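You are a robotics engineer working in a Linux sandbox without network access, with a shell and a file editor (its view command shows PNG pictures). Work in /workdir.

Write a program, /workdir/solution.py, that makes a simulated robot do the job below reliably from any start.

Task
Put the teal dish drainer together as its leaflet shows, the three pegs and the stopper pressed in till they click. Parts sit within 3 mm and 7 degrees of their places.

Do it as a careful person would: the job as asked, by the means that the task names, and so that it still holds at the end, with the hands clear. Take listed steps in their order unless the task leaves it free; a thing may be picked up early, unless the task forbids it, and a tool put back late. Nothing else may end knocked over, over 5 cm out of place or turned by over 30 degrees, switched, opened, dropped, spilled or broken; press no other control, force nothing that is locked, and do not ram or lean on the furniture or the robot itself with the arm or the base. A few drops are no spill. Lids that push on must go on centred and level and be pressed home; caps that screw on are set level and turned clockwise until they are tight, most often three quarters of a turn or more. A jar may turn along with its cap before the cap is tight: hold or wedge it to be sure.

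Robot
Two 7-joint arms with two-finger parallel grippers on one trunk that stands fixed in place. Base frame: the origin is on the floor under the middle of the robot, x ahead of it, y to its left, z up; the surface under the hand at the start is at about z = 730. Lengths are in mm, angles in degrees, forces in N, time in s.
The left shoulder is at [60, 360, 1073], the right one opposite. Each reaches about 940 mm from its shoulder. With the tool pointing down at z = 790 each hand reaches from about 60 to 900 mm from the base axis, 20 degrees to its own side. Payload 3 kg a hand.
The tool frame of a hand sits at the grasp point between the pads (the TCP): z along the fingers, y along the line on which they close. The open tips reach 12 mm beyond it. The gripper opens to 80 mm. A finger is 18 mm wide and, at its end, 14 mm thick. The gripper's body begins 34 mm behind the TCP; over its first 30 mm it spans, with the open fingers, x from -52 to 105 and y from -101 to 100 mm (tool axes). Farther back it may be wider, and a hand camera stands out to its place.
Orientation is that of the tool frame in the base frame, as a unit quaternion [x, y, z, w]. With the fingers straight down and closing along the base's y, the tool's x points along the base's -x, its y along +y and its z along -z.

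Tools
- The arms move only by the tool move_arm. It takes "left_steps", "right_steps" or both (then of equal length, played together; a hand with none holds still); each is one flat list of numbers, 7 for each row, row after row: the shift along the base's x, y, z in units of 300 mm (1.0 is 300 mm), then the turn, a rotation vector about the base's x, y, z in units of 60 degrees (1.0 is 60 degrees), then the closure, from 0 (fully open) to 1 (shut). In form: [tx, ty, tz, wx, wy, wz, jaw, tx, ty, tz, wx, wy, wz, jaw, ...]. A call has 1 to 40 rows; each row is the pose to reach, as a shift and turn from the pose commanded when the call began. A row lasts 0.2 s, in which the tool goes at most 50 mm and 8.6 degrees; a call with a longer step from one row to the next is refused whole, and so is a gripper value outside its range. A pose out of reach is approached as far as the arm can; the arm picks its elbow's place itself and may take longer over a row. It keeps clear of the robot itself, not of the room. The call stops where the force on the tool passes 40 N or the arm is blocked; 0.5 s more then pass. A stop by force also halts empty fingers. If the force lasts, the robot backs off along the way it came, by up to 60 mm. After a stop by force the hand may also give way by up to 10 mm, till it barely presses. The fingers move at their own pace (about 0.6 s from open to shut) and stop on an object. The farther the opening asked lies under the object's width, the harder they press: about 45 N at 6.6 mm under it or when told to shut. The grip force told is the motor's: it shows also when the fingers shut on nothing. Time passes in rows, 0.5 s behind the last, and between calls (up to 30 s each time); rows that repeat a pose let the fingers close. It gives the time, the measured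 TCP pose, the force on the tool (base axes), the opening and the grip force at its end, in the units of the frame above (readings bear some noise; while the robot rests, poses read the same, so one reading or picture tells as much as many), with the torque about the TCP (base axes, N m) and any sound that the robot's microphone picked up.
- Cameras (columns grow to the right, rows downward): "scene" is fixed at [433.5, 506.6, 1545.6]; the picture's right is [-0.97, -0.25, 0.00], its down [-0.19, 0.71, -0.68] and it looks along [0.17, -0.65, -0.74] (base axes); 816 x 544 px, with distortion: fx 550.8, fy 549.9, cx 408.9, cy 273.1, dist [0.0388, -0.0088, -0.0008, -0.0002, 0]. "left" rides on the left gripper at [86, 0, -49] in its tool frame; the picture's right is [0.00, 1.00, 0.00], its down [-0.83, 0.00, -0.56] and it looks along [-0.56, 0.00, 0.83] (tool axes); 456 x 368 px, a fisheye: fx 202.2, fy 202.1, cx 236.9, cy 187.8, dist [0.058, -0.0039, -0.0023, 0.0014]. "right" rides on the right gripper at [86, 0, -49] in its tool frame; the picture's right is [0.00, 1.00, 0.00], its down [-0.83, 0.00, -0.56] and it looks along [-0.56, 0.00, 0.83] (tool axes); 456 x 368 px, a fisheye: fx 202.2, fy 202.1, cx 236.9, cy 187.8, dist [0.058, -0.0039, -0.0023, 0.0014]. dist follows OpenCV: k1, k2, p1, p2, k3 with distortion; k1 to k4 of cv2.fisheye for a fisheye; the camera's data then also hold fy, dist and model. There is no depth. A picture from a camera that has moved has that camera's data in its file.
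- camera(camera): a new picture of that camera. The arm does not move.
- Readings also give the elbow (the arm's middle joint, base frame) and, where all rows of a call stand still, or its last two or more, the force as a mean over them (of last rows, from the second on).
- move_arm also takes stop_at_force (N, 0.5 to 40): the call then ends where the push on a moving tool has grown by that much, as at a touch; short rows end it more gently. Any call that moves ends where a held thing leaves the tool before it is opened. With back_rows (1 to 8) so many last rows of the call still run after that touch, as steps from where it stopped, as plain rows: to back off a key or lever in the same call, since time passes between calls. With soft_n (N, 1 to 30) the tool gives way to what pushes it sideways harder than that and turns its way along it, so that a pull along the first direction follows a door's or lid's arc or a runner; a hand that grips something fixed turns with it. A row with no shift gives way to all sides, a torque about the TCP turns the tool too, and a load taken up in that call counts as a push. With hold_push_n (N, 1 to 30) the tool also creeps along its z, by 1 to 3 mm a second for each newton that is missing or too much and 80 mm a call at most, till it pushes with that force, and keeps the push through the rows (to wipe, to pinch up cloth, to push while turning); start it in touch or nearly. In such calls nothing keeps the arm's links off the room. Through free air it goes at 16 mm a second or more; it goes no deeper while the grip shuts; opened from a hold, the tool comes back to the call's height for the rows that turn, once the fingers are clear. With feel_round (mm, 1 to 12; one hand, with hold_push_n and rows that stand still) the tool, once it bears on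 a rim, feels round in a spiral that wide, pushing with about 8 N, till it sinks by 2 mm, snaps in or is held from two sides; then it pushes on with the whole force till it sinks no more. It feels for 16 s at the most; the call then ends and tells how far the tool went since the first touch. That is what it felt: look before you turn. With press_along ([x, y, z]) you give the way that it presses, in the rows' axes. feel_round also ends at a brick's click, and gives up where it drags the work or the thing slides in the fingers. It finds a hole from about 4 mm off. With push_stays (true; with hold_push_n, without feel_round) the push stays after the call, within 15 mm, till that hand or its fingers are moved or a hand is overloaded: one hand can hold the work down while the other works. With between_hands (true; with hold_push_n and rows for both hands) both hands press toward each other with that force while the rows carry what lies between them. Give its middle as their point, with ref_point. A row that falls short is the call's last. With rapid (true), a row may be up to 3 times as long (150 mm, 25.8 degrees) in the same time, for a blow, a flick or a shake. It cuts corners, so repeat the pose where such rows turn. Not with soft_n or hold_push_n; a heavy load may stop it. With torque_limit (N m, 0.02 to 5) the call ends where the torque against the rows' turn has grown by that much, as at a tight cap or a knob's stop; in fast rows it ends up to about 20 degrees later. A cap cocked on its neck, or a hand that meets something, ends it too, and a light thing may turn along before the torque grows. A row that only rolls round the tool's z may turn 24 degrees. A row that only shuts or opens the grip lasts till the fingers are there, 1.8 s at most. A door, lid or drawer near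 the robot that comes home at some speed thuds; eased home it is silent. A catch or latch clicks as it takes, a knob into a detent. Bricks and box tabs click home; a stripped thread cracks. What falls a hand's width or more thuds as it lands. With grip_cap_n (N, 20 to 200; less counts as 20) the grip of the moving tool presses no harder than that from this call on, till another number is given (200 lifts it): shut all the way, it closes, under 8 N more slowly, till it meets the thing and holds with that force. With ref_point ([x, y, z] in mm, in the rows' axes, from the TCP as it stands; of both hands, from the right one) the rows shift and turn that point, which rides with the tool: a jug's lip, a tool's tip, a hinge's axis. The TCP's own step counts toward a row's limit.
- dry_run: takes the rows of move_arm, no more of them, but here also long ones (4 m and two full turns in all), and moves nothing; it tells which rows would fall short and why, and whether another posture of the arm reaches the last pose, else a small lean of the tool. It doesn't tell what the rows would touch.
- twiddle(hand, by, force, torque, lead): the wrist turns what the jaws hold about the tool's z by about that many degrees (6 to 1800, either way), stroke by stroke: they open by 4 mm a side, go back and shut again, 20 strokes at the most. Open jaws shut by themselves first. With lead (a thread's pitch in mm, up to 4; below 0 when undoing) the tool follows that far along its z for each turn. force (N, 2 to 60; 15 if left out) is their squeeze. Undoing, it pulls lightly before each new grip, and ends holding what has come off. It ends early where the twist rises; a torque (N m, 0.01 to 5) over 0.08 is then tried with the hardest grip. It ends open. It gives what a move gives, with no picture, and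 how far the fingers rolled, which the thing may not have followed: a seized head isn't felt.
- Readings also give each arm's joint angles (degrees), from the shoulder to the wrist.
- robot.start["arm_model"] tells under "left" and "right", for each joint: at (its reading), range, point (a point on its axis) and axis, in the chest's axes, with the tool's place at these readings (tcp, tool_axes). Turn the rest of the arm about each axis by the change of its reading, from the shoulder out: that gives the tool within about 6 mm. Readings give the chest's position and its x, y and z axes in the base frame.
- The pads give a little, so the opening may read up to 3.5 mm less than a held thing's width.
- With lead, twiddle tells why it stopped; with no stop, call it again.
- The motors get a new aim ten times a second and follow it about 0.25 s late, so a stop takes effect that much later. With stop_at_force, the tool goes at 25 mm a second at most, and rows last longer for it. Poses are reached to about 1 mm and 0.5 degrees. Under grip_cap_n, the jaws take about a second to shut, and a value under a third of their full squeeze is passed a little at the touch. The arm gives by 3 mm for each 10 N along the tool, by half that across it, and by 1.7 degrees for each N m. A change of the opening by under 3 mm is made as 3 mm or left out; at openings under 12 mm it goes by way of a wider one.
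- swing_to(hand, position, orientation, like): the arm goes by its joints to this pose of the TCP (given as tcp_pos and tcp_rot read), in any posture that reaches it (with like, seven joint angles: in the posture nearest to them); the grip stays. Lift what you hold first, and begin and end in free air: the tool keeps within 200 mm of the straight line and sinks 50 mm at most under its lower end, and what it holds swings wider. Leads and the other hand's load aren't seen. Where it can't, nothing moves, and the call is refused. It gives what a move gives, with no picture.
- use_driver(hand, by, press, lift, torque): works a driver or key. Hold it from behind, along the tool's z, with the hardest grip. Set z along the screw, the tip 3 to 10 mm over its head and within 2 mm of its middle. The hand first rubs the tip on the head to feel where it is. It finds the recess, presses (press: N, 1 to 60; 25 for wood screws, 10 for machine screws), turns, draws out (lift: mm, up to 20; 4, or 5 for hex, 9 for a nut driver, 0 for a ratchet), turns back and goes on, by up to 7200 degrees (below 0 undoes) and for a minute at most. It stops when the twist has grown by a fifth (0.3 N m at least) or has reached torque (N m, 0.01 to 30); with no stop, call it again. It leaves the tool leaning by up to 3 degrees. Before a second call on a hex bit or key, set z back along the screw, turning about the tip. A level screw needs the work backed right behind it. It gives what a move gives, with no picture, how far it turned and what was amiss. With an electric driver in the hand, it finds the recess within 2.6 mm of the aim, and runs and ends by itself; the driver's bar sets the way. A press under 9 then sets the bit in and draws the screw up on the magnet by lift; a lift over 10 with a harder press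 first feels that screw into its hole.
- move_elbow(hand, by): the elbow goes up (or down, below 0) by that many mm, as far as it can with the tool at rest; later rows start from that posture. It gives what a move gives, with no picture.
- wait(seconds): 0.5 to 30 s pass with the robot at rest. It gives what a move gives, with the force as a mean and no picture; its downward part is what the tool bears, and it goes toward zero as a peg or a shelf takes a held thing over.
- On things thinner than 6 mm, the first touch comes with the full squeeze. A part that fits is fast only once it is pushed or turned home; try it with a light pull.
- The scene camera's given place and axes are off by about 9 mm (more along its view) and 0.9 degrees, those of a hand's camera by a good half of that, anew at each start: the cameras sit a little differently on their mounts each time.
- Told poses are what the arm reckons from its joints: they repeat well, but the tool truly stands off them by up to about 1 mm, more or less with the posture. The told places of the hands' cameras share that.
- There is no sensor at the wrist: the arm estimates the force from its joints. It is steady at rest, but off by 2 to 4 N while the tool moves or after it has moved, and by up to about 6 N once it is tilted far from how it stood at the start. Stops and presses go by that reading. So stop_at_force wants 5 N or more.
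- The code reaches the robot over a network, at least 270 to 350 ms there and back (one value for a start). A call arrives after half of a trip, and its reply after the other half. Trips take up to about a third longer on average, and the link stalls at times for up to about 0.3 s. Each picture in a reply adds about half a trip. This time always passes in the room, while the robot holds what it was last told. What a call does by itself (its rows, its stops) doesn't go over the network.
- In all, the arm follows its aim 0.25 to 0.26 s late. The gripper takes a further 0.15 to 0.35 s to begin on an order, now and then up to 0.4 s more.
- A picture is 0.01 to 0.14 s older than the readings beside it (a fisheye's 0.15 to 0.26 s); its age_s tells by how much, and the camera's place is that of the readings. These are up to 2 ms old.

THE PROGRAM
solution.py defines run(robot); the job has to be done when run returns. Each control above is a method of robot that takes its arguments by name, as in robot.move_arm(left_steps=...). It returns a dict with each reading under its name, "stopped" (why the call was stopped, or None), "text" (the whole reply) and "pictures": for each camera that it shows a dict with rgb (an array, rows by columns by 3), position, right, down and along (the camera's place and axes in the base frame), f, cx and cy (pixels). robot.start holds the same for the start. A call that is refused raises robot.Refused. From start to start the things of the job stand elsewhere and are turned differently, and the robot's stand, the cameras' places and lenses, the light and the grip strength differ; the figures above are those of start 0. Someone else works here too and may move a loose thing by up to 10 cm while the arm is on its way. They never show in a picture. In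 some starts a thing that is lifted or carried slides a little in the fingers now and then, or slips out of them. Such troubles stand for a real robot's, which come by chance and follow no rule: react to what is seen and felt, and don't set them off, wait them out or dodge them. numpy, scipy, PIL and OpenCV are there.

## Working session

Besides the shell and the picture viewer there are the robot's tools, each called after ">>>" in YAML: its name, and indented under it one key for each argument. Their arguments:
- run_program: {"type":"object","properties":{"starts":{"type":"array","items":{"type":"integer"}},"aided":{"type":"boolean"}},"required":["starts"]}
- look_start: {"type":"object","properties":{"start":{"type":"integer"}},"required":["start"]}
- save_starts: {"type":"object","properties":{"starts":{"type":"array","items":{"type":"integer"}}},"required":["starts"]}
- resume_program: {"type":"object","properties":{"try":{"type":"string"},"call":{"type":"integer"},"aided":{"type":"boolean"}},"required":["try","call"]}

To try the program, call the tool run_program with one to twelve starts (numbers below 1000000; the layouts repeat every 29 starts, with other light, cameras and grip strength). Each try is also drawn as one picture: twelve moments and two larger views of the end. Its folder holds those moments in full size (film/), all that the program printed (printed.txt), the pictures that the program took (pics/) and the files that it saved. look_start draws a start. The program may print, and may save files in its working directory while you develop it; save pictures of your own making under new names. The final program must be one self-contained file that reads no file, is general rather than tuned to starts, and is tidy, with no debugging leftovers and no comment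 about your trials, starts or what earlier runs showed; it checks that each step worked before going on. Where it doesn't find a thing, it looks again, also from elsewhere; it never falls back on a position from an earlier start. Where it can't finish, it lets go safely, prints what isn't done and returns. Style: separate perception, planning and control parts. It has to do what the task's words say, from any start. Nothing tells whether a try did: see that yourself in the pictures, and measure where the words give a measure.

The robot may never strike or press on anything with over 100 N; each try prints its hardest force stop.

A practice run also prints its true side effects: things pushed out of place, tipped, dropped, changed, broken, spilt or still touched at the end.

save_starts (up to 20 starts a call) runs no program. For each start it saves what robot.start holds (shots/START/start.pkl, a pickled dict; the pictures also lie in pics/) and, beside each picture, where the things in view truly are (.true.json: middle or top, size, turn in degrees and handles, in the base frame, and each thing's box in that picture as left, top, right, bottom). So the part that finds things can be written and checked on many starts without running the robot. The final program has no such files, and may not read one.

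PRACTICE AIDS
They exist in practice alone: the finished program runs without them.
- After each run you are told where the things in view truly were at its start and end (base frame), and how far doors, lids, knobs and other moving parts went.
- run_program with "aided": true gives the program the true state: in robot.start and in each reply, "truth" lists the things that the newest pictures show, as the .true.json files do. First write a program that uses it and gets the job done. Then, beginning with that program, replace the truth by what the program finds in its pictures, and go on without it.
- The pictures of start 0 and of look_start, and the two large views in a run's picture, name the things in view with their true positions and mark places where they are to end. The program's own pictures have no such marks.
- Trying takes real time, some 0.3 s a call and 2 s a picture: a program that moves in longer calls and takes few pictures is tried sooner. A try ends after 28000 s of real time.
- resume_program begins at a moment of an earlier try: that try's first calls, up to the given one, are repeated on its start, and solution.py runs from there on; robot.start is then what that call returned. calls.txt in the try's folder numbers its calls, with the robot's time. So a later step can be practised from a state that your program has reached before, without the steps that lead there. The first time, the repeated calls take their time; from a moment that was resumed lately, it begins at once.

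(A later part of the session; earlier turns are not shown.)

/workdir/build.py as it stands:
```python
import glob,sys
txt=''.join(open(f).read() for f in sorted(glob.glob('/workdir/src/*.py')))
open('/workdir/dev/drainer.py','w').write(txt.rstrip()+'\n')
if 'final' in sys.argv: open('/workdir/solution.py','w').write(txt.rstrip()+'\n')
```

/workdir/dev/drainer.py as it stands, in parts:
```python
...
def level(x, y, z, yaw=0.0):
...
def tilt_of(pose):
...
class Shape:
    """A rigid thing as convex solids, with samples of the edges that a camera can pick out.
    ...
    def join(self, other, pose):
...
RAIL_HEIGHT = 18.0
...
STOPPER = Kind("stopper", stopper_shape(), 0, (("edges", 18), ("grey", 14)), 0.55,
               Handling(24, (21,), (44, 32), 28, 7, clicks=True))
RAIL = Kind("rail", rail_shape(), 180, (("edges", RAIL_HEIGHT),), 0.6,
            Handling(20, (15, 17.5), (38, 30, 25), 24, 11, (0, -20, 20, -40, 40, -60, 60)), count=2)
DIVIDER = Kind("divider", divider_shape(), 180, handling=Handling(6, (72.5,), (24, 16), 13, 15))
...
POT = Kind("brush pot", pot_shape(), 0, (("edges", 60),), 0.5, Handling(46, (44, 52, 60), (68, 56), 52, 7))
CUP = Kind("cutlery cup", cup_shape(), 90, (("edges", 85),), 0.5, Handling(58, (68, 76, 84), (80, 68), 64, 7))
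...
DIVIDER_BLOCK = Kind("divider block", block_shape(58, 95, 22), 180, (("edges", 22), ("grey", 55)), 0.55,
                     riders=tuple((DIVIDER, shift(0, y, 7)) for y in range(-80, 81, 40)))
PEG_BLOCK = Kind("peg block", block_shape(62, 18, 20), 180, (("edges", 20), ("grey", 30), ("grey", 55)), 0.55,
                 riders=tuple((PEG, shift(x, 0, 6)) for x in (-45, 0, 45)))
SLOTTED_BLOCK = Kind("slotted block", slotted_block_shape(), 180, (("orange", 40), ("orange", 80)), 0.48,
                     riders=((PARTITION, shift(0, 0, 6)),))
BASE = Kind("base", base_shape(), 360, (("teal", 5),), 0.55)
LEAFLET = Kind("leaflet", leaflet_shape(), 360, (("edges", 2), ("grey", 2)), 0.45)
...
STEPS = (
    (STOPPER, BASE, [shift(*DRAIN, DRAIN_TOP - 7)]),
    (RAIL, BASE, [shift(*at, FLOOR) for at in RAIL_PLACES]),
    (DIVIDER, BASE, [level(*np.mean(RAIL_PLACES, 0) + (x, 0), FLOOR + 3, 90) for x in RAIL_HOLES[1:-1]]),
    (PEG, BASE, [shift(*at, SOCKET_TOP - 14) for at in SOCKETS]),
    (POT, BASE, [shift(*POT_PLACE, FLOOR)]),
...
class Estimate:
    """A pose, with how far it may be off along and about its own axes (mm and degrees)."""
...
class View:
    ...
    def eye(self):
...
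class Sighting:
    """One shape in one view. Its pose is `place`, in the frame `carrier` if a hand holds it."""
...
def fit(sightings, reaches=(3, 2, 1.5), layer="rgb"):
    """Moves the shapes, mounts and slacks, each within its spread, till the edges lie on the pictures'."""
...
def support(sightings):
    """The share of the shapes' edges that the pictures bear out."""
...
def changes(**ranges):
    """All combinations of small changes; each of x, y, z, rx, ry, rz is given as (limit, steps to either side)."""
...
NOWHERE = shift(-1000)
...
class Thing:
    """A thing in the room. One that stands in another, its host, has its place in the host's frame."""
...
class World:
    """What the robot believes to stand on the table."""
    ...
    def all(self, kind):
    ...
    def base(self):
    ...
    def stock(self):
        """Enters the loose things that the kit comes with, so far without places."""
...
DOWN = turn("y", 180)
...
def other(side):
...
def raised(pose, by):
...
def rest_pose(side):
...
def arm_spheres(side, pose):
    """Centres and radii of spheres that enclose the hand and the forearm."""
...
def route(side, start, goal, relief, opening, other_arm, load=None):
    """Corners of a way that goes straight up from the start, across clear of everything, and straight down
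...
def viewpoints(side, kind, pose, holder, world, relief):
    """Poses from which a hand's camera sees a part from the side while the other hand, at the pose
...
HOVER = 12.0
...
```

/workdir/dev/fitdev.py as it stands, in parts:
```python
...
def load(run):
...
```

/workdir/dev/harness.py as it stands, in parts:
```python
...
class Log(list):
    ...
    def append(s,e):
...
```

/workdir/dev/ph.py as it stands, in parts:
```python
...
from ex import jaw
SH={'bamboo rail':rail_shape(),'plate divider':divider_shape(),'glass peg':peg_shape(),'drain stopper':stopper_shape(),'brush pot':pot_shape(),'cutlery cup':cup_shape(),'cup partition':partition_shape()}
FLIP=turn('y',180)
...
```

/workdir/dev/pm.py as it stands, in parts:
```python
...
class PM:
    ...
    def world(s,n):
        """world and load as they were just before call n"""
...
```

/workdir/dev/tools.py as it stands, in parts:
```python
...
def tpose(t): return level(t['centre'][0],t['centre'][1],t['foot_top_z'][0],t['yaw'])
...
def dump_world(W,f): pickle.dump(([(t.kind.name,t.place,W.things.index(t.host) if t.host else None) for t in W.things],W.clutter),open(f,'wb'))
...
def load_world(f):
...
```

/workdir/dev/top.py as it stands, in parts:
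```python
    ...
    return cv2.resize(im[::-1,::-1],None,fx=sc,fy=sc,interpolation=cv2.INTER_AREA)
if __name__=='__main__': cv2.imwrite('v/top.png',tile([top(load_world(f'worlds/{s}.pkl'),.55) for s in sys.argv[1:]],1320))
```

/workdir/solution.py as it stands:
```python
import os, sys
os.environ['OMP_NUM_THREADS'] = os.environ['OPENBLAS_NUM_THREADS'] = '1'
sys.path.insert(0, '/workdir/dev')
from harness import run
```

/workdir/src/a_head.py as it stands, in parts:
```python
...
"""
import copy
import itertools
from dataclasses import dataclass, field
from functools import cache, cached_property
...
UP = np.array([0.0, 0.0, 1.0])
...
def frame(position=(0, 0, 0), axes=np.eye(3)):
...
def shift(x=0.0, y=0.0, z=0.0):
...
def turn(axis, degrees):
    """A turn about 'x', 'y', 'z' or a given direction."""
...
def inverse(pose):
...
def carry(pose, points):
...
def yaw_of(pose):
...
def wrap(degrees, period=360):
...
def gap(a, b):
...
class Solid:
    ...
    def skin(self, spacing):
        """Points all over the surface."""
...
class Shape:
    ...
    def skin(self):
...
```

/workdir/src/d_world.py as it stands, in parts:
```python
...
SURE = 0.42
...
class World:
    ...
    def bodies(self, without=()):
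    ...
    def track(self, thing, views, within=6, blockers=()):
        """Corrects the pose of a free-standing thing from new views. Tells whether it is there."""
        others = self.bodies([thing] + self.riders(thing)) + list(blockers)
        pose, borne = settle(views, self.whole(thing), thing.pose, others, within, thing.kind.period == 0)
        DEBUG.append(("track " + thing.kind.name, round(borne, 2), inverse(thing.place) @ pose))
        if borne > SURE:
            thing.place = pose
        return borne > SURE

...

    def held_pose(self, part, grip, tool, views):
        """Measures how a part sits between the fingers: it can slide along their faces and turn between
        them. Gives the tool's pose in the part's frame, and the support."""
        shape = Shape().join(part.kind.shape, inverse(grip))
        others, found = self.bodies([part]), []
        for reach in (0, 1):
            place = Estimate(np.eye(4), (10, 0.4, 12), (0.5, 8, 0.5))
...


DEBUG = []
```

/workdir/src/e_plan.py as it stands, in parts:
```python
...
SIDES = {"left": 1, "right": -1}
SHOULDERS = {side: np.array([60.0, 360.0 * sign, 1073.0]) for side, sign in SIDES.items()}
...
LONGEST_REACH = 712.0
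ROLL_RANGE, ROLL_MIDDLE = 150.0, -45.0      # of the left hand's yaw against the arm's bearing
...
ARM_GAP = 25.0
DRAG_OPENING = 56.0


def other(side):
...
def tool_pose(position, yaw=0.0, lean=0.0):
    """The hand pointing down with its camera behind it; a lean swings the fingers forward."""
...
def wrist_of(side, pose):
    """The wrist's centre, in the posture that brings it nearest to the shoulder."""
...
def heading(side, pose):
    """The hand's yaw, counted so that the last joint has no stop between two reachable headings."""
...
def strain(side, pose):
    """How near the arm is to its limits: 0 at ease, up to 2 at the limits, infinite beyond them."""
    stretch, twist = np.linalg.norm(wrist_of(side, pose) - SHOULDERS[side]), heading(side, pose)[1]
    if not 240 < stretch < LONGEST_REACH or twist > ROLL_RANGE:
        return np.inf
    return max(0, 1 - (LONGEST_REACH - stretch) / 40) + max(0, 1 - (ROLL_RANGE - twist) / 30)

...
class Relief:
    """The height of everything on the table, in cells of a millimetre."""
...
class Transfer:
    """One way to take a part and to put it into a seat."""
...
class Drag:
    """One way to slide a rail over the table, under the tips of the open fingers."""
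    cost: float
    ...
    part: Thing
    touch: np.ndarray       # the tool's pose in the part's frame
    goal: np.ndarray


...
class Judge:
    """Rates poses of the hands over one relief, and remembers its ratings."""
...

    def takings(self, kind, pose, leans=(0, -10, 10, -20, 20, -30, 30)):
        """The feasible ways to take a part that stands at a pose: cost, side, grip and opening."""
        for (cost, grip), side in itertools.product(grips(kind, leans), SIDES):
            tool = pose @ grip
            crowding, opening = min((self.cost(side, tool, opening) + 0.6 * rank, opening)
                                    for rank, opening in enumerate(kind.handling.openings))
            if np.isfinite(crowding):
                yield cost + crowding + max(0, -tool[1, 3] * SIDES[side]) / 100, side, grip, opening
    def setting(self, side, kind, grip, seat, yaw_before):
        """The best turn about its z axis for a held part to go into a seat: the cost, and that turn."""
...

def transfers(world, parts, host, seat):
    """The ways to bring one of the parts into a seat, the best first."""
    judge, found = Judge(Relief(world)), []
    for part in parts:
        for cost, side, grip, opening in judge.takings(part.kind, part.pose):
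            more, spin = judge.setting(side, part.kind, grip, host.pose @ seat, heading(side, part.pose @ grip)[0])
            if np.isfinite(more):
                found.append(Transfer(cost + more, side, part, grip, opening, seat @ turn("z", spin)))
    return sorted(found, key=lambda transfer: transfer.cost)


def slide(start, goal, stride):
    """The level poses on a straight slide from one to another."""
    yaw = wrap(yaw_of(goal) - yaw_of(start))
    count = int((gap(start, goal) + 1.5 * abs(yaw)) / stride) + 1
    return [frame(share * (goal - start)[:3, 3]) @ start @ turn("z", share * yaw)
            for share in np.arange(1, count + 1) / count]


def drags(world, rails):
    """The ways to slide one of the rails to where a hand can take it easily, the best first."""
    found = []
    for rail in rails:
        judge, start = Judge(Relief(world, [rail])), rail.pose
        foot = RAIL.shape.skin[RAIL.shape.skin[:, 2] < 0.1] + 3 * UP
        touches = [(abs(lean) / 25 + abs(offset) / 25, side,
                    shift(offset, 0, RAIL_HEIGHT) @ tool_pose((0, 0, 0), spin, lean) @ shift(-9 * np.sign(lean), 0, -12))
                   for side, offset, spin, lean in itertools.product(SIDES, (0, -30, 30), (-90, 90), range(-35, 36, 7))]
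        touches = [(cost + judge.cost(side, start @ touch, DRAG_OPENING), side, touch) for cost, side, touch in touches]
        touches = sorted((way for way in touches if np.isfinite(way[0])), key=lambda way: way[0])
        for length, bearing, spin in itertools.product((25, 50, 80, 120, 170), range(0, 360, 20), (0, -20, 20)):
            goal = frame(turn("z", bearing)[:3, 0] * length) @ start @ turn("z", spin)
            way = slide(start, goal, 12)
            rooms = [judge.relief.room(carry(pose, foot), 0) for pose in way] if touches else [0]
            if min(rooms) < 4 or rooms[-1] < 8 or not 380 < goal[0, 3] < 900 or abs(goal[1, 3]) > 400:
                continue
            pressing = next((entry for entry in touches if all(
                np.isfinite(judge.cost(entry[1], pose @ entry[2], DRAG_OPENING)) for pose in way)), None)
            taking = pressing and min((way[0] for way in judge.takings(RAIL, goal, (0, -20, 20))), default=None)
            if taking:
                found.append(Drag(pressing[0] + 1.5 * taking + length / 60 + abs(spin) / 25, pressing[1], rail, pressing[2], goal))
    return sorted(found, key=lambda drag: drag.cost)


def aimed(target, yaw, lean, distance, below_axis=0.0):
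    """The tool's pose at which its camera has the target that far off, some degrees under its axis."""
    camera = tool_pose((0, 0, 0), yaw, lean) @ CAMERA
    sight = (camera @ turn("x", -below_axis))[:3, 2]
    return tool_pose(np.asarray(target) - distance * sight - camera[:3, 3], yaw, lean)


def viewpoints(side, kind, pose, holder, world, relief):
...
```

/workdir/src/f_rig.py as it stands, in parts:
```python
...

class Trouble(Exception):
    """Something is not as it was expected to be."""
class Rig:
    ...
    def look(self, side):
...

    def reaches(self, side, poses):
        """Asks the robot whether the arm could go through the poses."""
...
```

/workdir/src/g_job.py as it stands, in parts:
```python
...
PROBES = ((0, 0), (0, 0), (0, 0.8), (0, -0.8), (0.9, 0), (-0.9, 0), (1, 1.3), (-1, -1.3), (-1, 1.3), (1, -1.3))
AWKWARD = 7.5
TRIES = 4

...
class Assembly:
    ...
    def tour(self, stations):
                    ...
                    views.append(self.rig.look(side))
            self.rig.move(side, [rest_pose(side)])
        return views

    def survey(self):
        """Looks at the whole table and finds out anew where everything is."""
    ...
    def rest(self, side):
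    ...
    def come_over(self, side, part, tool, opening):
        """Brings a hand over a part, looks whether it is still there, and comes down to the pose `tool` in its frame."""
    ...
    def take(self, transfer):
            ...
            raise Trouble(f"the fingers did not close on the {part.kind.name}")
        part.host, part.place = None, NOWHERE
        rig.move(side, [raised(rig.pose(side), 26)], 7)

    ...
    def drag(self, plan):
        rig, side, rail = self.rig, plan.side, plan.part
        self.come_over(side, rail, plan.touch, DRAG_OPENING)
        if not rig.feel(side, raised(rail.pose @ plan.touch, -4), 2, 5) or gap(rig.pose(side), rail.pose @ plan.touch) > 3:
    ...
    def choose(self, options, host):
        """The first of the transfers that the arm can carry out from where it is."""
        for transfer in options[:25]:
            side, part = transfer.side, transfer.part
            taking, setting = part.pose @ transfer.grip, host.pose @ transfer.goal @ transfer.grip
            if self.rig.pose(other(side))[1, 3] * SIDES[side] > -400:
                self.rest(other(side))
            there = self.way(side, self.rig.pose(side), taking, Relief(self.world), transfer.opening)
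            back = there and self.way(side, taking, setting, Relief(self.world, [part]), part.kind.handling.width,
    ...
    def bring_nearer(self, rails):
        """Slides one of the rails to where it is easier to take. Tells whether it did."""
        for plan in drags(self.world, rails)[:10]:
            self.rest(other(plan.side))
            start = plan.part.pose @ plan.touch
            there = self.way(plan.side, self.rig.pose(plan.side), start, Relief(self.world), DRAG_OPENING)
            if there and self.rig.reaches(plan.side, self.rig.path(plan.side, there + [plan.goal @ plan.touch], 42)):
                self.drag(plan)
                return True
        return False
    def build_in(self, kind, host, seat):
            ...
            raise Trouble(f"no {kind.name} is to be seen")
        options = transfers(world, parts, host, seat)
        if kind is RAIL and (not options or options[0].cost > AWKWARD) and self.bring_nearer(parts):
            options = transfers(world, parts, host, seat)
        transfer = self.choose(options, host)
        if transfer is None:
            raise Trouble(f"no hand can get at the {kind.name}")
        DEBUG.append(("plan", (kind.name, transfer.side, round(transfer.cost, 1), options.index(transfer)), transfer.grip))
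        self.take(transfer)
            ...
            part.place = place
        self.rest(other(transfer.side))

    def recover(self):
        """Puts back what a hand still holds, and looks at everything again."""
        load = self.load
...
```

View /workdir/v/top.png

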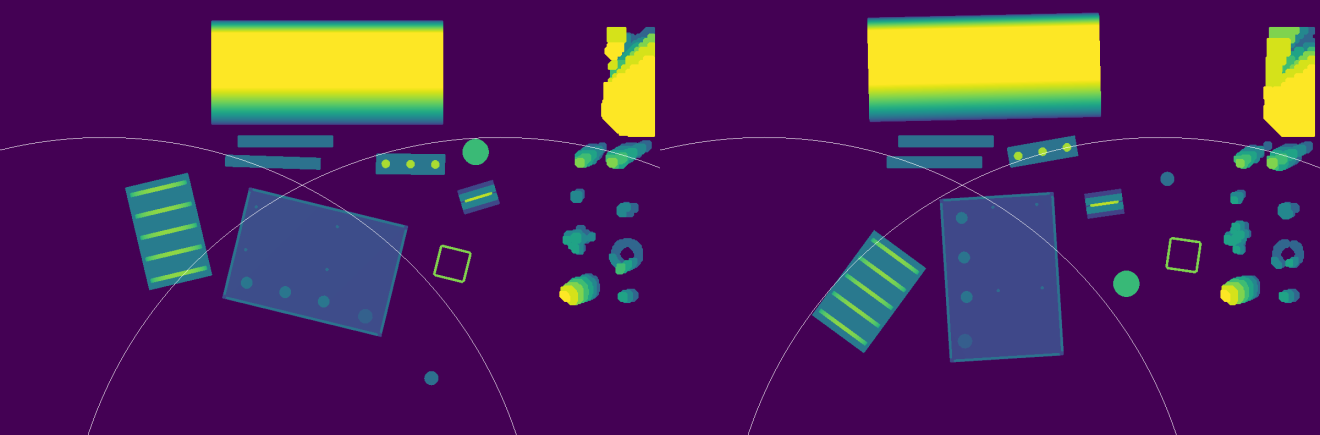

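```bash
cd /workdir && python3 - <<'E'
s=open('src/e_plan.py').read()
a=s.index('def slide(start, goal, stride):'); b=s.index('def aimed(')
s=s[:a]+'''def slide(start, goal, stride):
    """The level poses on a straight slide from one to another."""
    yaw = wrap(yaw_of(goal) - yaw_of(start))
    count = int((gap(start, goal) + 1.5 * abs(yaw)) / stride) + 1
    return [frame(share * (goal - start)[:3, 3]) @ start @ turn("z", share * yaw)
            for share in np.arange(1, count + 1) / count]


def touches(pose, turning):
    """The ways to set the fingertips on a rail that lies at a pose: cost, side, the tool's pose in the
    rail's frame, and opening. Open fingers in line with the rail can turn it; shut ones reach farther."""
    ways = [(abs(lean) / 25 + abs(offset) / 25, side, offset, spin, lean, DRAG_OPENING)
            for side, offset, spin, lean in itertools.product(SIDES, (0, -30, 30), (-90, 90), range(-35, 36, 7))]
    for side, offset, lean in itertools.product(() if turning else SIDES, (0, -30, 30, -55, 55), (14, 24, 34, 42)):
        x, y = carry(inverse(pose), SHOULDERS[side])[:2]
        spin = np.degrees(np.arctan2(-y, offset - x))
        ways += [(1 + lean / 25 + abs(offset) / 40, side, offset, spin + back, way * lean, 0)
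                 for back, way in ((0, 1), (180, -1))]
    for cost, side, offset, spin, lean, opening in sorted(ways):
        tip = shift(-9 * np.sign(lean), 0, -12)
        yield cost, side, tool_pose((offset, 0, RAIL_HEIGHT), spin, lean) @ tip, opening


class Dragging:
    """Plans how to slide a rail to where a hand can take it easily."""
    STEP, TURN, FARTHEST = 20.0, 15.0, 7.0
    MOVES = [(x, y, 0) for x in (-1, 0, 1) for y in (-1, 0, 1) if x or y] + [(0, 0, -1), (0, 0, 1)]

    def __init__(self, world, rail):
        self.rail, self.judge = rail, Judge(Relief(world, [rail]))
        self.foot = RAIL.shape.skin[RAIL.shape.skin[:, 2] < 0.1] + 3 * UP

    def pose(self, node):
        return shift(self.STEP * node[0], self.STEP * node[1]) @ self.rail.pose @ turn("z", self.TURN * node[2])

    def room(self, pose):
        on_table = 380 < pose[0, 3] < 950 and abs(pose[1, 3]) < 420
        return self.judge.relief.room(carry(pose, self.foot), 0) if on_table else 0

    def stretch(self, start, goal):
        """The ways to make one straight slide."""
        way = slide(start, goal, 14)
        if min(map(self.room, way)) >= min(4, max(1, self.room(start))):
            for cost, side, touch, opening in touches(start, abs(wrap(yaw_of(goal) - yaw_of(start))) > 1):
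                costs = (self.judge.cost(side, pose @ touch, opening) for pose in [start] + way[::-1])
                if all(map(np.isfinite, costs)):
                    yield Drag(cost + self.judge.cost(side, start @ touch, opening), side, self.rail, touch, opening, goal)

    def search(self):
        """The cheapest way over a lattice of poses: its cost, and its poses after the first."""
        best, frontier, done = (np.inf, []), [(0, [(0, 0, 0)])], set()
        while frontier and frontier[0][0] < min(self.FARTHEST, best[0] - 3):
            cost, nodes = heapq.heappop(frontier)
            pose = self.pose(nodes[-1])
            if nodes[-1] in done or len(nodes) > 1 and not any(self.stretch(self.pose(nodes[-2]), pose)):
                continue
            done.add(nodes[-1])
            ease = min((way[0] for way in self.judge.takings(RAIL, pose, (0,))), default=np.inf)
            if len(nodes) > 1 and cost + 2 * ease < best[0] and self.room(pose) >= 8:
                best = cost + 2 * ease, [self.pose(node) for node in nodes[1:]]
            for move in self.MOVES:
                price = 0.3 * np.hypot(*move[:2]) + 0.6 * abs(move[2]) + 1 / max(self.room(pose), 1)
                heapq.heappush(frontier, (cost + price, nodes + [tuple(np.add(nodes[-1], move))]))
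        return best


def drags(world, rails):
    """The ways to make the first stretch of the easiest slide of one of the rails, the best first."""
    planners = [Dragging(world, rail) for rail in rails]
    (_, poses), planner = min(((planner.search(), planner) for planner in planners), key=lambda pair: pair[0][0])
    for goal in poses[::-1]:
        ways = sorted(planner.stretch(planner.rail.pose, goal), key=lambda drag: drag.cost)
        if ways:
            return ways
    return []


'''+s[b:]
s=s.replace('''    touch: np.ndarray       # the tool's pose in the part's frame
    goal''','''    touch: np.ndarray       # the tool's pose in the part's frame
    opening: float
    goal''').replace("under the tips of the open fingers.","under the fingertips.")
a=s.index('def transfers('); b=s.index('def slide(')
s=s[:a]+'''def transfers(world, parts, host, seat):
    """The ways to bring one of the parts into a seat: easy upright ones first, then the others by their cost."""
    judge, found = Judge(Relief(world)), []
    for leans, limit in (((0,), EASY), ((-10, 10, -20, 20, -30, 30), np.inf)):
        for part in parts:
            for cost, side, grip, opening in judge.takings(part.kind, part.pose, leans):
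                more, spin = judge.setting(side, part.kind, grip, host.pose @ seat, heading(side, part.pose @ grip)[0])
                found.append(Transfer(cost + more, side, part, grip, opening, seat @ turn("z", spin)))
        found.sort(key=lambda transfer: transfer.cost)
        while found and found[0].cost < limit:
            yield found.pop(0)


'''+s[b:]
s=s.replace("def takings(self, kind, pose, leans=(0, -10, 10, -20, 20, -30, 30)):","def takings(self, kind, pose, leans):")
s=s.replace("DRAG_OPENING = 56.0\n","DRAG_OPENING = 56.0\nEASY, AWKWARD = 5.0, 7.5                    # costs of a transfer\n")
s=s.replace('''            tool = pose @ grip
            crowding, opening''','''            tool = pose @ grip
            if np.isinf(strain(side, tool)):
                continue
            crowding, opening''')
s=s.replace('''    stretch, twist = np.linalg.norm(wrist_of(side, pose) - SHOULDERS[side]), heading(side, pose)[1]
    if not 240 < stretch < LONGEST_REACH or twist > ROLL_RANGE:
        return np.inf
''','''    stretch = np.linalg.norm(wrist_of(side, pose) - SHOULDERS[side])
    if not 240 < stretch < LONGEST_REACH or (twist := heading(side, pose)[1]) > ROLL_RANGE:
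        return np.inf
''')
open('src/e_plan.py','w').write(s)
s=open('src/a_head.py').read()
s=s.replace("import copy\n","import copy\nimport heapq\n").replace("from dataclasses import dataclass, field","from dataclasses import dataclass")
open('src/a_head.py','w').write(s)
s=open('src/g_job.py').read()
s=s.replace("AWKWARD = 7.5\n","")
open('src/g_job.py','w').write(s)
E
python3 build.py; ls shots/5 shots/5/pics; python3 -c "
import json;print(json.dumps(json.load(open('/workdir/shots/5/pics/000_scene.true.json')))[:1800])"
```

```text
shots/5:
pics
start.pkl

shots/5/pics:
000_left.json
000_left.png
000_left.true.json
000_right.json
000_right.png
000_right.true.json
000_scene.json
000_scene.png
000_scene.true.json
{"time_s": 0.0, "things": [{"name": "drainer base", "centre": [639.0, 15.0, 740.0], "size": [300.0, 210.0, 21.0], "yaw": -90.0, "tilt": 0, "foot_top_z": [730.0, 751.0], "box": [364, 273, 461, 346]}, {"name": "bamboo rail", "centre": [804.0, 92.0, 739.0], "size": [172.0, 20.0, 18.0], "yaw": 73.0, "tilt": 0, "foot_top_z": [730.0, 748.0], "box": [334, 292, 377, 324]}, {"name": "bamboo rail", "centre": [815.0, 346.0, 739.0], "size": [172.0, 20.0, 18.0], "yaw": -96.0, "tilt": 0, "foot_top_z": [730.0, 748.0], "box": [289, 335, 331, 376]}, {"name": "plate divider", "centre": [548.0, 320.0, 778.0], "size": [104.0, 6.0, 83.0], "yaw": -112.0, "tilt": 0, "foot_top_z": [737.0, 820.0], "box": [382, 354, 411, 384]}, {"name": "plate divider", "centre": [585.0, 304.0, 778.0], "size": [104.0, 6.0, 83.0], "yaw": -112.0, "tilt": 0, "foot_top_z": [737.0, 820.0], "box": [373, 347, 402, 376]}, {"name": "plate divider", "centre": [622.0, 289.0, 778.0], "size": [104.0, 6.0, 83.0], "yaw": -112.0, "tilt": 0, "foot_top_z": [737.0, 820.0], "box": [364, 340, 393, 369]}, {"name": "plate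 divider", "centre": [659.0, 274.0, 778.0], "size": [104.0, 6.0, 83.0], "yaw": -112.0, "tilt": 0, "foot_top_z": [737.0, 820.0], "box": [355, 333, 384, 362]}, {"name": "plate divider", "centre": [696.0, 259.0, 778.0], "size": [104.0, 6.0, 83.0], "yaw": -112.0, "tilt": 0, "foot_top_z": [737.0, 820.0], "box": [346, 326, 375, 354]}, {"name": "cutlery cup", "centre": [488.0, -259.0, 772.0], "size": [58.0, 58.0, 85.0], "yaw": 129.0, "tilt": 0, "foot_top_z": [730.0, 815.0], "box": [478, 251, 501, 283]}, {"name": "cup partition", "centre": [798.0, -283.0, 786.0], "size": [50.0, 3.0, 100.0], "yaw": -58.0, "tilt": 0, "foot_top_z": [736.0, 836.0]}, {"name": "brush pot", "centre": [682.0, -270.0, 760.0], "size": [46.0, 46.0, 60.0
```

```bash
cd /workdir && cat > dev/mkworlds.py <<'E'
from tools import *
import json,glob,os
cl=load_world('worlds/13.pkl').clutter
for s in range(29):
    if 13<=s<=22: continue
    T={}
    for f in glob.glob(f'shots/{s}/pics/*.true.json'):
        for t in json.load(open(f))['things']: T[(t['name'],tuple(t['centre']))]=t
    T=list(T.values()); g=lambda n:[t for t in T if n in t['name']]
    W=World(); W.things.append(Thing(BASE,tpose(g('drainer base')[0]))); W.stock(); miss=[]
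    def put(kind,ts,i=0):
        if len(ts)>i: c=np.mean([t['centre'] for t in ts],0) if kind in(PEG_BLOCK,DIVIDER_BLOCK) else ts[i]['centre']; W.all(kind)[i].place=level(c[0],c[1],730,ts[i]['yaw'])
        else: miss.append(kind.name)
    put(CUP,g('cutlery cup')); put(POT,g('brush pot')); put(RAIL,g('rail')); put(RAIL,g('rail'),1); put(STOPPER,g('stopper')); put(SLOTTED_BLOCK,g('partition')); put(PEG_BLOCK,g('glass peg')); put(DIVIDER_BLOCK,g('plate divider'))
    L=g('leaflet')
    if L: W.things.append(Thing(LEAFLET,level(L[0]['centre'][0]-94,L[0]['centre'][1],731,-90)))
    else: W.things.append(Thing(LEAFLET,level(max([855]+[carry(t.pose,t.kind.shape.corners)[:,0].max()+22 for t in W.things if t.pose[2,3]]),0,731,-90))); miss.append('leaflet')
    print(s,miss,len(g('glass peg')),len(g('plate div')),end='; '); dump_world(W,f'worlds/{s}.pkl')
E
./py dev/mkworlds.py; cat > dev/t_plan.py <<'E'
from tools import *
import sys
only=[a for a in sys.argv[1:] if not a.isdigit()]
for s in [int(a) for a in sys.argv[1:] if a.isdigit()]:
    W=load_world(f'worlds/{s}.pkl'); o=f'{s}: '; t0=time.time()
    for kind,hk,seats in STEPS:
        seats=list(seats); host=W.all(hk)[0]
        if kind is DIVIDER: seats=sorted(seats,key=lambda seat:-(W.base.pose@seat)[1,3])
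        while seats:
            parts=[t for t in W.all(kind) if t.seat is None]
            if only and kind.name[:3] not in only:
                parts[0].host,parts[0].place,parts[0].seat=host,seats[0],seats.pop(0); continue
            t=next(transfers(W,parts,host,seats[0]),None)
            for _ in range(4):
              if kind is RAIL and (not t or t.cost>AWKWARD):
                t1=time.time(); d=drags(W,parts); o+=f'[was {t.cost if t else 99:.1f} {time.time()-t1:.0f}s '
                if d: d=d[0]; o+=f'DRAG {d.side[0]}{d.cost:.1f} {d.part.pose[:2,3].round()}->{d.goal[:2,3].round()} r{wrap(yaw_of(d.goal)-yaw_of(d.part.pose)):.0f} l{tilt_of(d.touch@DOWN):.0f} o{d.opening:.0f}'.replace('.',''); d.part.place=d.goal; t=next(transfers(W,parts,host,seats[0]),None)
                o+='] '
                if not d: break
            if t:
                p=t.part; g=t.grip; lean=tilt_of(g@DOWN); oth=other(t.side); hov=raised(host.pose@t.goal,kind.handling.entry+HOVER)
                r=route(t.side,p.pose@g,hov@g,Relief(W,[p]),p.kind.handling.width,arm_spheres(oth,rest_pose(oth)),carry(inverse(g),kind.shape.skin))
                p.host,p.place=None,NOWHERE; vp=viewpoints(oth,kind,hov,hov@g,W,Relief(W))
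                if t.cost>5 or r is None or not vp: o+=f"{kind.name[:3]} {t.side[0]}{t.cost:.1f}"+(f"/l{lean:.0f}" if lean>1 else '')+(f"/o{g[0,3]:.0f}" if g[0,3] else '')+(' NOROUTE' if r is None else '')+('' if vp else ' NOVIEW')+' '
                goal=t.goal
            else: p=parts[0]; goal=seats[0]; o+=f'{kind.name[:3]} NONE{p.pose[:2,3].round()} '
            p.host,p.place,p.seat=host,goal,seats.pop(0)
    print(o,round(time.time()-t0),flush=True)
E
(./py dev/t_plan.py rai $(seq 0 14) > /tmp/a.txt & ./py dev/t_plan.py rai $(seq 15 28) > /tmp/b.txt; wait); echo; cat /tmp/a.txt /tmp/b.txt
```

```text
0 ['leaflet'] 3 5; 1 ['leaflet'] 3 5; 2 ['leaflet'] 3 5; 3 ['leaflet'] 3 5; 4 ['leaflet'] 3 5; 5 ['leaflet'] 3 5; 6 ['leaflet'] 3 5; 7 ['leaflet'] 3 5; 8 ['leaflet'] 3 5; 9 ['leaflet'] 3 5; 10 ['leaflet'] 3 5; 11 ['leaflet'] 3 5; 12 ['leaflet'] 3 5; 23 ['leaflet'] 3 5; 24 ['leaflet'] 3 5; 25 ['leaflet'] 3 5; 26 ['leaflet'] 3 5; 27 ['leaflet'] 3 5; 28 ['leaflet'] 3 5; 
0: [was 99.0 0s DRAG r21 [ 799 -100]->[ 759 -100] r0 l7 o56]  2
1: [was 8.3 1s DRAG l17 [750 372]->[790 412] r0 l14 o56]  3
2: [was 9.6 4s DRAG l20 [793  28]->[753  48] r0 l21 o56] [was 99.0 1s DRAG l31 [832   9]->[752  49] r0 l35 o56]  6
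3: rai l6.3/l10 [was 99.0 5s DRAG l49 [911 241]->[871 281] r0 l28 o56] [was 99.0 3s DRAG l47 [871 281]->[831 321] r0 l24 o0]  9
4: rai r7.2/l20 [was 99.0 1s DRAG l47 [839  40]->[759  80] r0 l34 o0]  2
5: [was 10.7 4s DRAG l24 [804  92]->[764 192] r30 l7 o56]  5
6: [was 99.0 4s DRAG r41 [841 -85]->[781 -65] r-15 l35 o56] rai r5.1 [was 99.0 4s DRAG r72 [ 902 -119]->[ 882 -119] r0 l34 o0] [was 99.0 3s DRAG r37 [ 882 -119]->[ 822 -119] r30 l28 o56] rai r6.1/l20  11
7: [was 10.3 3s DRAG l65 [796 -32]->[776 108] r0 l14 o56]  4
8: [was 7.9 2s DRAG r23 [785 -19]->[765 121] r0 l28 o56] [was 99.0 1s DRAG r31 [831  -3]->[771 117] r0 l35 o56]  4
9: [was 99.0 0s DRAG l24 [845 120]->[785 120] r0 l21 o56]  1
10: [was 8.2 5s DRAG l32 [825  26]->[765  86] r0 l35 o56] [was 99.0 5s DRAG l48 [878 244]->[818 344] r15 l28 o56]  11
11: [was 99.0 3s DRAG l60 [789 -12]->[809 148] r0 l34 o0] [was 99.0 2s DRAG l38 [809 148]->[809 168] r0 l0 o56] [was 99.0 2s DRAG l38 [809 168]->[809 268] r0 l7 o56]  8
12: rai r5.1/o20 [was 8.2 0s DRAG l23 [826 121]->[786 161] r0 l14 o56]  1
13: [was 99.0 0s DRAG l26 [850 277]->[810 277] r0 l14 o56]  1
14: [was 99.0 3s DRAG l63 [878 237]->[878 317] r0 l14 o0] [was 99.0 1s DRAG l34 [878 317]->[818 377] r0 l21 o56] rai l6.9/o60 [was 99.0 0s ] rai NONE[884. -58.]  4
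15: [was 99.0 1s DRAG l27 [846 233]->[806 173] r0 l7 o56] [was 9.5 0s DRAG l15 [806 173]->[786 173] r0 l7 o56]  4
16: rai l5.2 [was 99.0 1s DRAG l32 [843  37]->[763  77] r0 l35 o56]  2
17: [was 99.0 3s DRAG l20 [805  53]->[765 -67] r0 l21 o56] [was 99.0 1s DRAG l31 [842  31]->[762 -49] r0 l35 o56]  5
18: rai l7.3/l10/o20 [was 99.0 1s DRAG r27 [845 -68]->[765 -68] r0 l35 o56]  2
19: [was 99.0 1s DRAG l21 [805  50]->[765  90] r0 l21 o56] rai l5.2/l10 [was 99.0 1s DRAG l31 [842  30]->[762  70] r0 l35 o56]  3
20: [was 10.5 1s DRAG r36 [797  58]->[ 777 -242] r0 l28 o56] rai r6.2/l10/o-40 [was 99.0 1s DRAG l25 [835  73]->[795  93] r0 l28 o56]  3
21: [was 7.9 3s DRAG l39 [846  73]->[786 133] r0 l35 o56] [was 99.0 2s DRAG l57 [895 337]->[815 417] r0 l24 o0]  5
22: [was 99.0 1s DRAG l28 [838  55]->[778 115] r0 l35 o56]  1
23: rai l5.2 [was 99.0 1s DRAG l25 [843 178]->[783 138] r0 l21 o56]  2
24: [was 99.0 1s DRAG l22 [824  83]->[764 103] r0 l21 o56]  1
25: rai l5.8 [was 8.8 0s DRAG l25 [834 132]->[794 172] r0 l14 o56]  1
26: [was 99.0 1s DRAG l22 [835 114]->[775 114] r0 l21 o56]  1
27: rai l5.9 [was 99.0 0s DRAG l26 [842  65]->[762  65] r0 l35 o56]  2
28: rai l5.3  1
```

```bash
cd /workdir && python3 - <<'E'
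s=open('src/e_plan.py').read()
a=s.index('    for side, offset, lean in itertools.product(() if turning'); b=s.index('    for cost, side, offset, spin, lean, opening in sorted(ways)')
s=s[:a]+'''    for side, offset, askew in itertools.product(() if turning else SIDES, (0, -35, 35, -65, 65), (0, -25, 25)):
        x, y = carry(inverse(pose), SHOULDERS[side])[:2]
        spin = np.degrees(np.arctan2(-y, offset - x)) + askew
        ways += [(1 + abs(lean) / 25 + abs(offset) / 40 + abs(askew) / 50, side, offset, spin + 180 * (lean < 0), lean, 0)
                 for lean in (14, 26, -14, -26, -35, -43)]
'''+s[b:]
s=s.replace("EASY, AWKWARD = 5.0, 7.5 ","EASY, AWKWARD = 5.0, 8.5 ")
open('src/e_plan.py','w').write(s)

s=open('src/f_rig.py').read()
s=s.replace('''    def reaches(''','''    def straighten(self, side):
        """Brings the elbow of a resting arm back on top; it wanders as the arm works."""
        if np.abs(np.subtract(self.readings[f"{side}_joint angles"], REST_JOINTS)).max() > 30:
            pose = rest_pose(side)
            self.readings = self.robot.swing_to(hand=side, position=pose[:3, 3].tolist(), like=list(REST_JOINTS),
                                                orientation=Rotation.from_matrix(pose[:3, :3]).as_quat().tolist())

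    def reaches(''')
s=s.replace('''class Trouble(Exception):''','''REST_JOINTS = (-5, -26, -5, 148, 0, 58, -8)


class Trouble(Exception):''')
open('src/f_rig.py','w').write(s)

s=open('src/d_world.py').read()
a=s.index('    def held_pose('); b=s.index('DEBUG = []')
s=s[:a]+'''    def gripped_pose(self, part, tool, view):
        """Measures where the fingers have closed on a part that still stands in its place. Gives the tool's
        pose in the part's frame."""
        grip = inverse(part.pose) @ tool
        grip = grip @ shift(y=-(grip[:3, 3] @ grip[:3, 1]))
        place = Estimate(np.eye(4), (1.2, 0.3, 0.3), 0.3)
        shape = Shape().join(part.kind.shape, inverse(grip))
        borne = fit([Sighting(view, shape, place, self.bodies([part]), tool, 0.7)])
        DEBUG.append(("held", f"gripped {borne:.2f} {place.moved[:3].round(1)}", grip @ inverse(place.pose)))
        return grip @ inverse(place.pose)

    def held_pose(self, part, grip, tool, views):
        """Measures how a part sits between the fingers, where it may have slid along their faces and turned.
        Gives the tool's pose in the part's frame, and the support."""
        shape = Shape().join(part.kind.shape, inverse(grip))
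        others, found = self.bodies([part]), []
        for handicap, slid in ((0, False), (0.08, True)):
            place = Estimate(np.eye(4), (10, 0.4, 12), (0.5, 8, 0.5)) if slid else Estimate(np.eye(4), (0.7, 0.4, 1), 0.5)
            sightings = [Sighting(view, shape, place, others, tool, 0.7) for view in views]
            if slid:
                search(sightings, changes(x=(10, 6), z=(21, 12), ry=(12, 7)))
            found.append((fit(sightings, (4, 3, 2, 1.5)) - handicap, grip @ inverse(place.pose)))
            DEBUG.append(("dheld", round(found[-1][0] + handicap, 2), place.pose))
        borne, grip = max(found, key=lambda pair: pair[0])
        return grip, borne


'''+s[b:]
open('src/d_world.py','w').write(s)

s=open('src/g_job.py').read()
s=s.replace('''rest_pose(side)])

    def descend''','''rest_pose(side)])
        self.rig.straighten(side)

    def descend''')
s=s.replace('''            self.rig.move(side, [rest_pose(side)])
        return views''','''            self.rig.move(side, [rest_pose(side)])
            self.rig.straighten(side)
        return views''')
s=s.replace('''        part.host, part.place = None, NOWHERE
''','''        self.load.grip = self.world.gripped_pose(part, rig.pose(side), rig.look(side))
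        part.host, part.place = None, NOWHERE
''')
s=s.replace("self.come_over(side, rail, plan.touch, DRAG_OPENING)","self.come_over(side, rail, plan.touch, plan.opening)")
s=s.replace("start, Relief(self.world), DRAG_OPENING)","start, Relief(self.world), plan.opening)")
s=s.replace('''            self.rest(other(plan.side))
            start''','''            start''')
s=s.replace('''                self.drag(plan)
''','''                DEBUG.append(("plan", ("DRAG", plan.side, round(plan.cost, 1), plan.opening, plan.goal[:2, 3].round()), plan.touch))
                self.drag(plan)
                self.rest(plan.side)
''')
s=s.replace('''        for transfer in options[:25]:''','''        for transfer in itertools.islice(options, 25):''')
s=s.replace('''            if self.rig.pose(other(side))[1, 3] * SIDES[side] > -400:
                self.rest(other(side))
''','')
a=s.index("        options = transfers(world, parts, host, seat)\n        if kind is RAIL"); b=s.index("        if transfer is None:")
s=s[:a]+'''        transfer = self.choose(transfers(world, parts, host, seat), host)
        for _ in range(5 * (kind is RAIL)):
            if transfer and transfer.cost < AWKWARD or not self.bring_nearer(parts):
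                break
            transfer = self.choose(transfers(world, parts, host, seat), host)
'''+s[b:]
s=s.replace("round(transfer.cost, 1), options.index(transfer))","round(transfer.cost, 1))")
s=s.replace('''        self.rest(other(transfer.side))

''','''        self.rest(other(transfer.side))
        self.rest(transfer.side)

''')
s=s.replace("        if borne > SURE:\n            load.grip = grip","        if borne > 0.3:\n            load.grip = grip")
open('src/g_job.py','w').write(s)
E
python3 build.py; ./py dev/t_plan.py rai 14 6 11
```

```text
14: [was 99.0 6s DRAG l60 [878 237]->[858 337] r0 l26 o0] [was 99.0 4s DRAG l28 [858 337]->[818 377] r0 l7 o56] rai l6.9/o60 [was 99.0 5s DRAG l85 [884 -58]->[844 -18] r0 l43 o0] [was 99.0 6s DRAG l58 [844 -18]->[824  22] r0 l26 o0] [was 99.0 6s DRAG l44 [824  22]->[824  62] r-30 l14 o56] [was 99.0 5s DRAG l43 [824  62]->[804 102] r0 l14 o56] rai l5.2  34
6: [was 99.0 3s DRAG r41 [841 -85]->[781 -65] r-15 l35 o56] rai r5.1 [was 99.0 3s DRAG r61 [ 902 -119]->[ 882 -119] r0 l35 o0] [was 99.0 3s DRAG r37 [ 882 -119]->[ 822 -119] r30 l28 o56] rai r6.1/l20  10
11: [was 99.0 3s DRAG l67 [789 -12]->[809 168] r0 l26 o0] [was 99.0 2s DRAG l38 [809 168]->[809 268] r0 l7 o56]  6
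```

```bash
cd /workdir && free -m | head -2
```

```text
               total        used        free      shared  buff/cache   available
Mem:            3984         308        3516          13         380        3675
```

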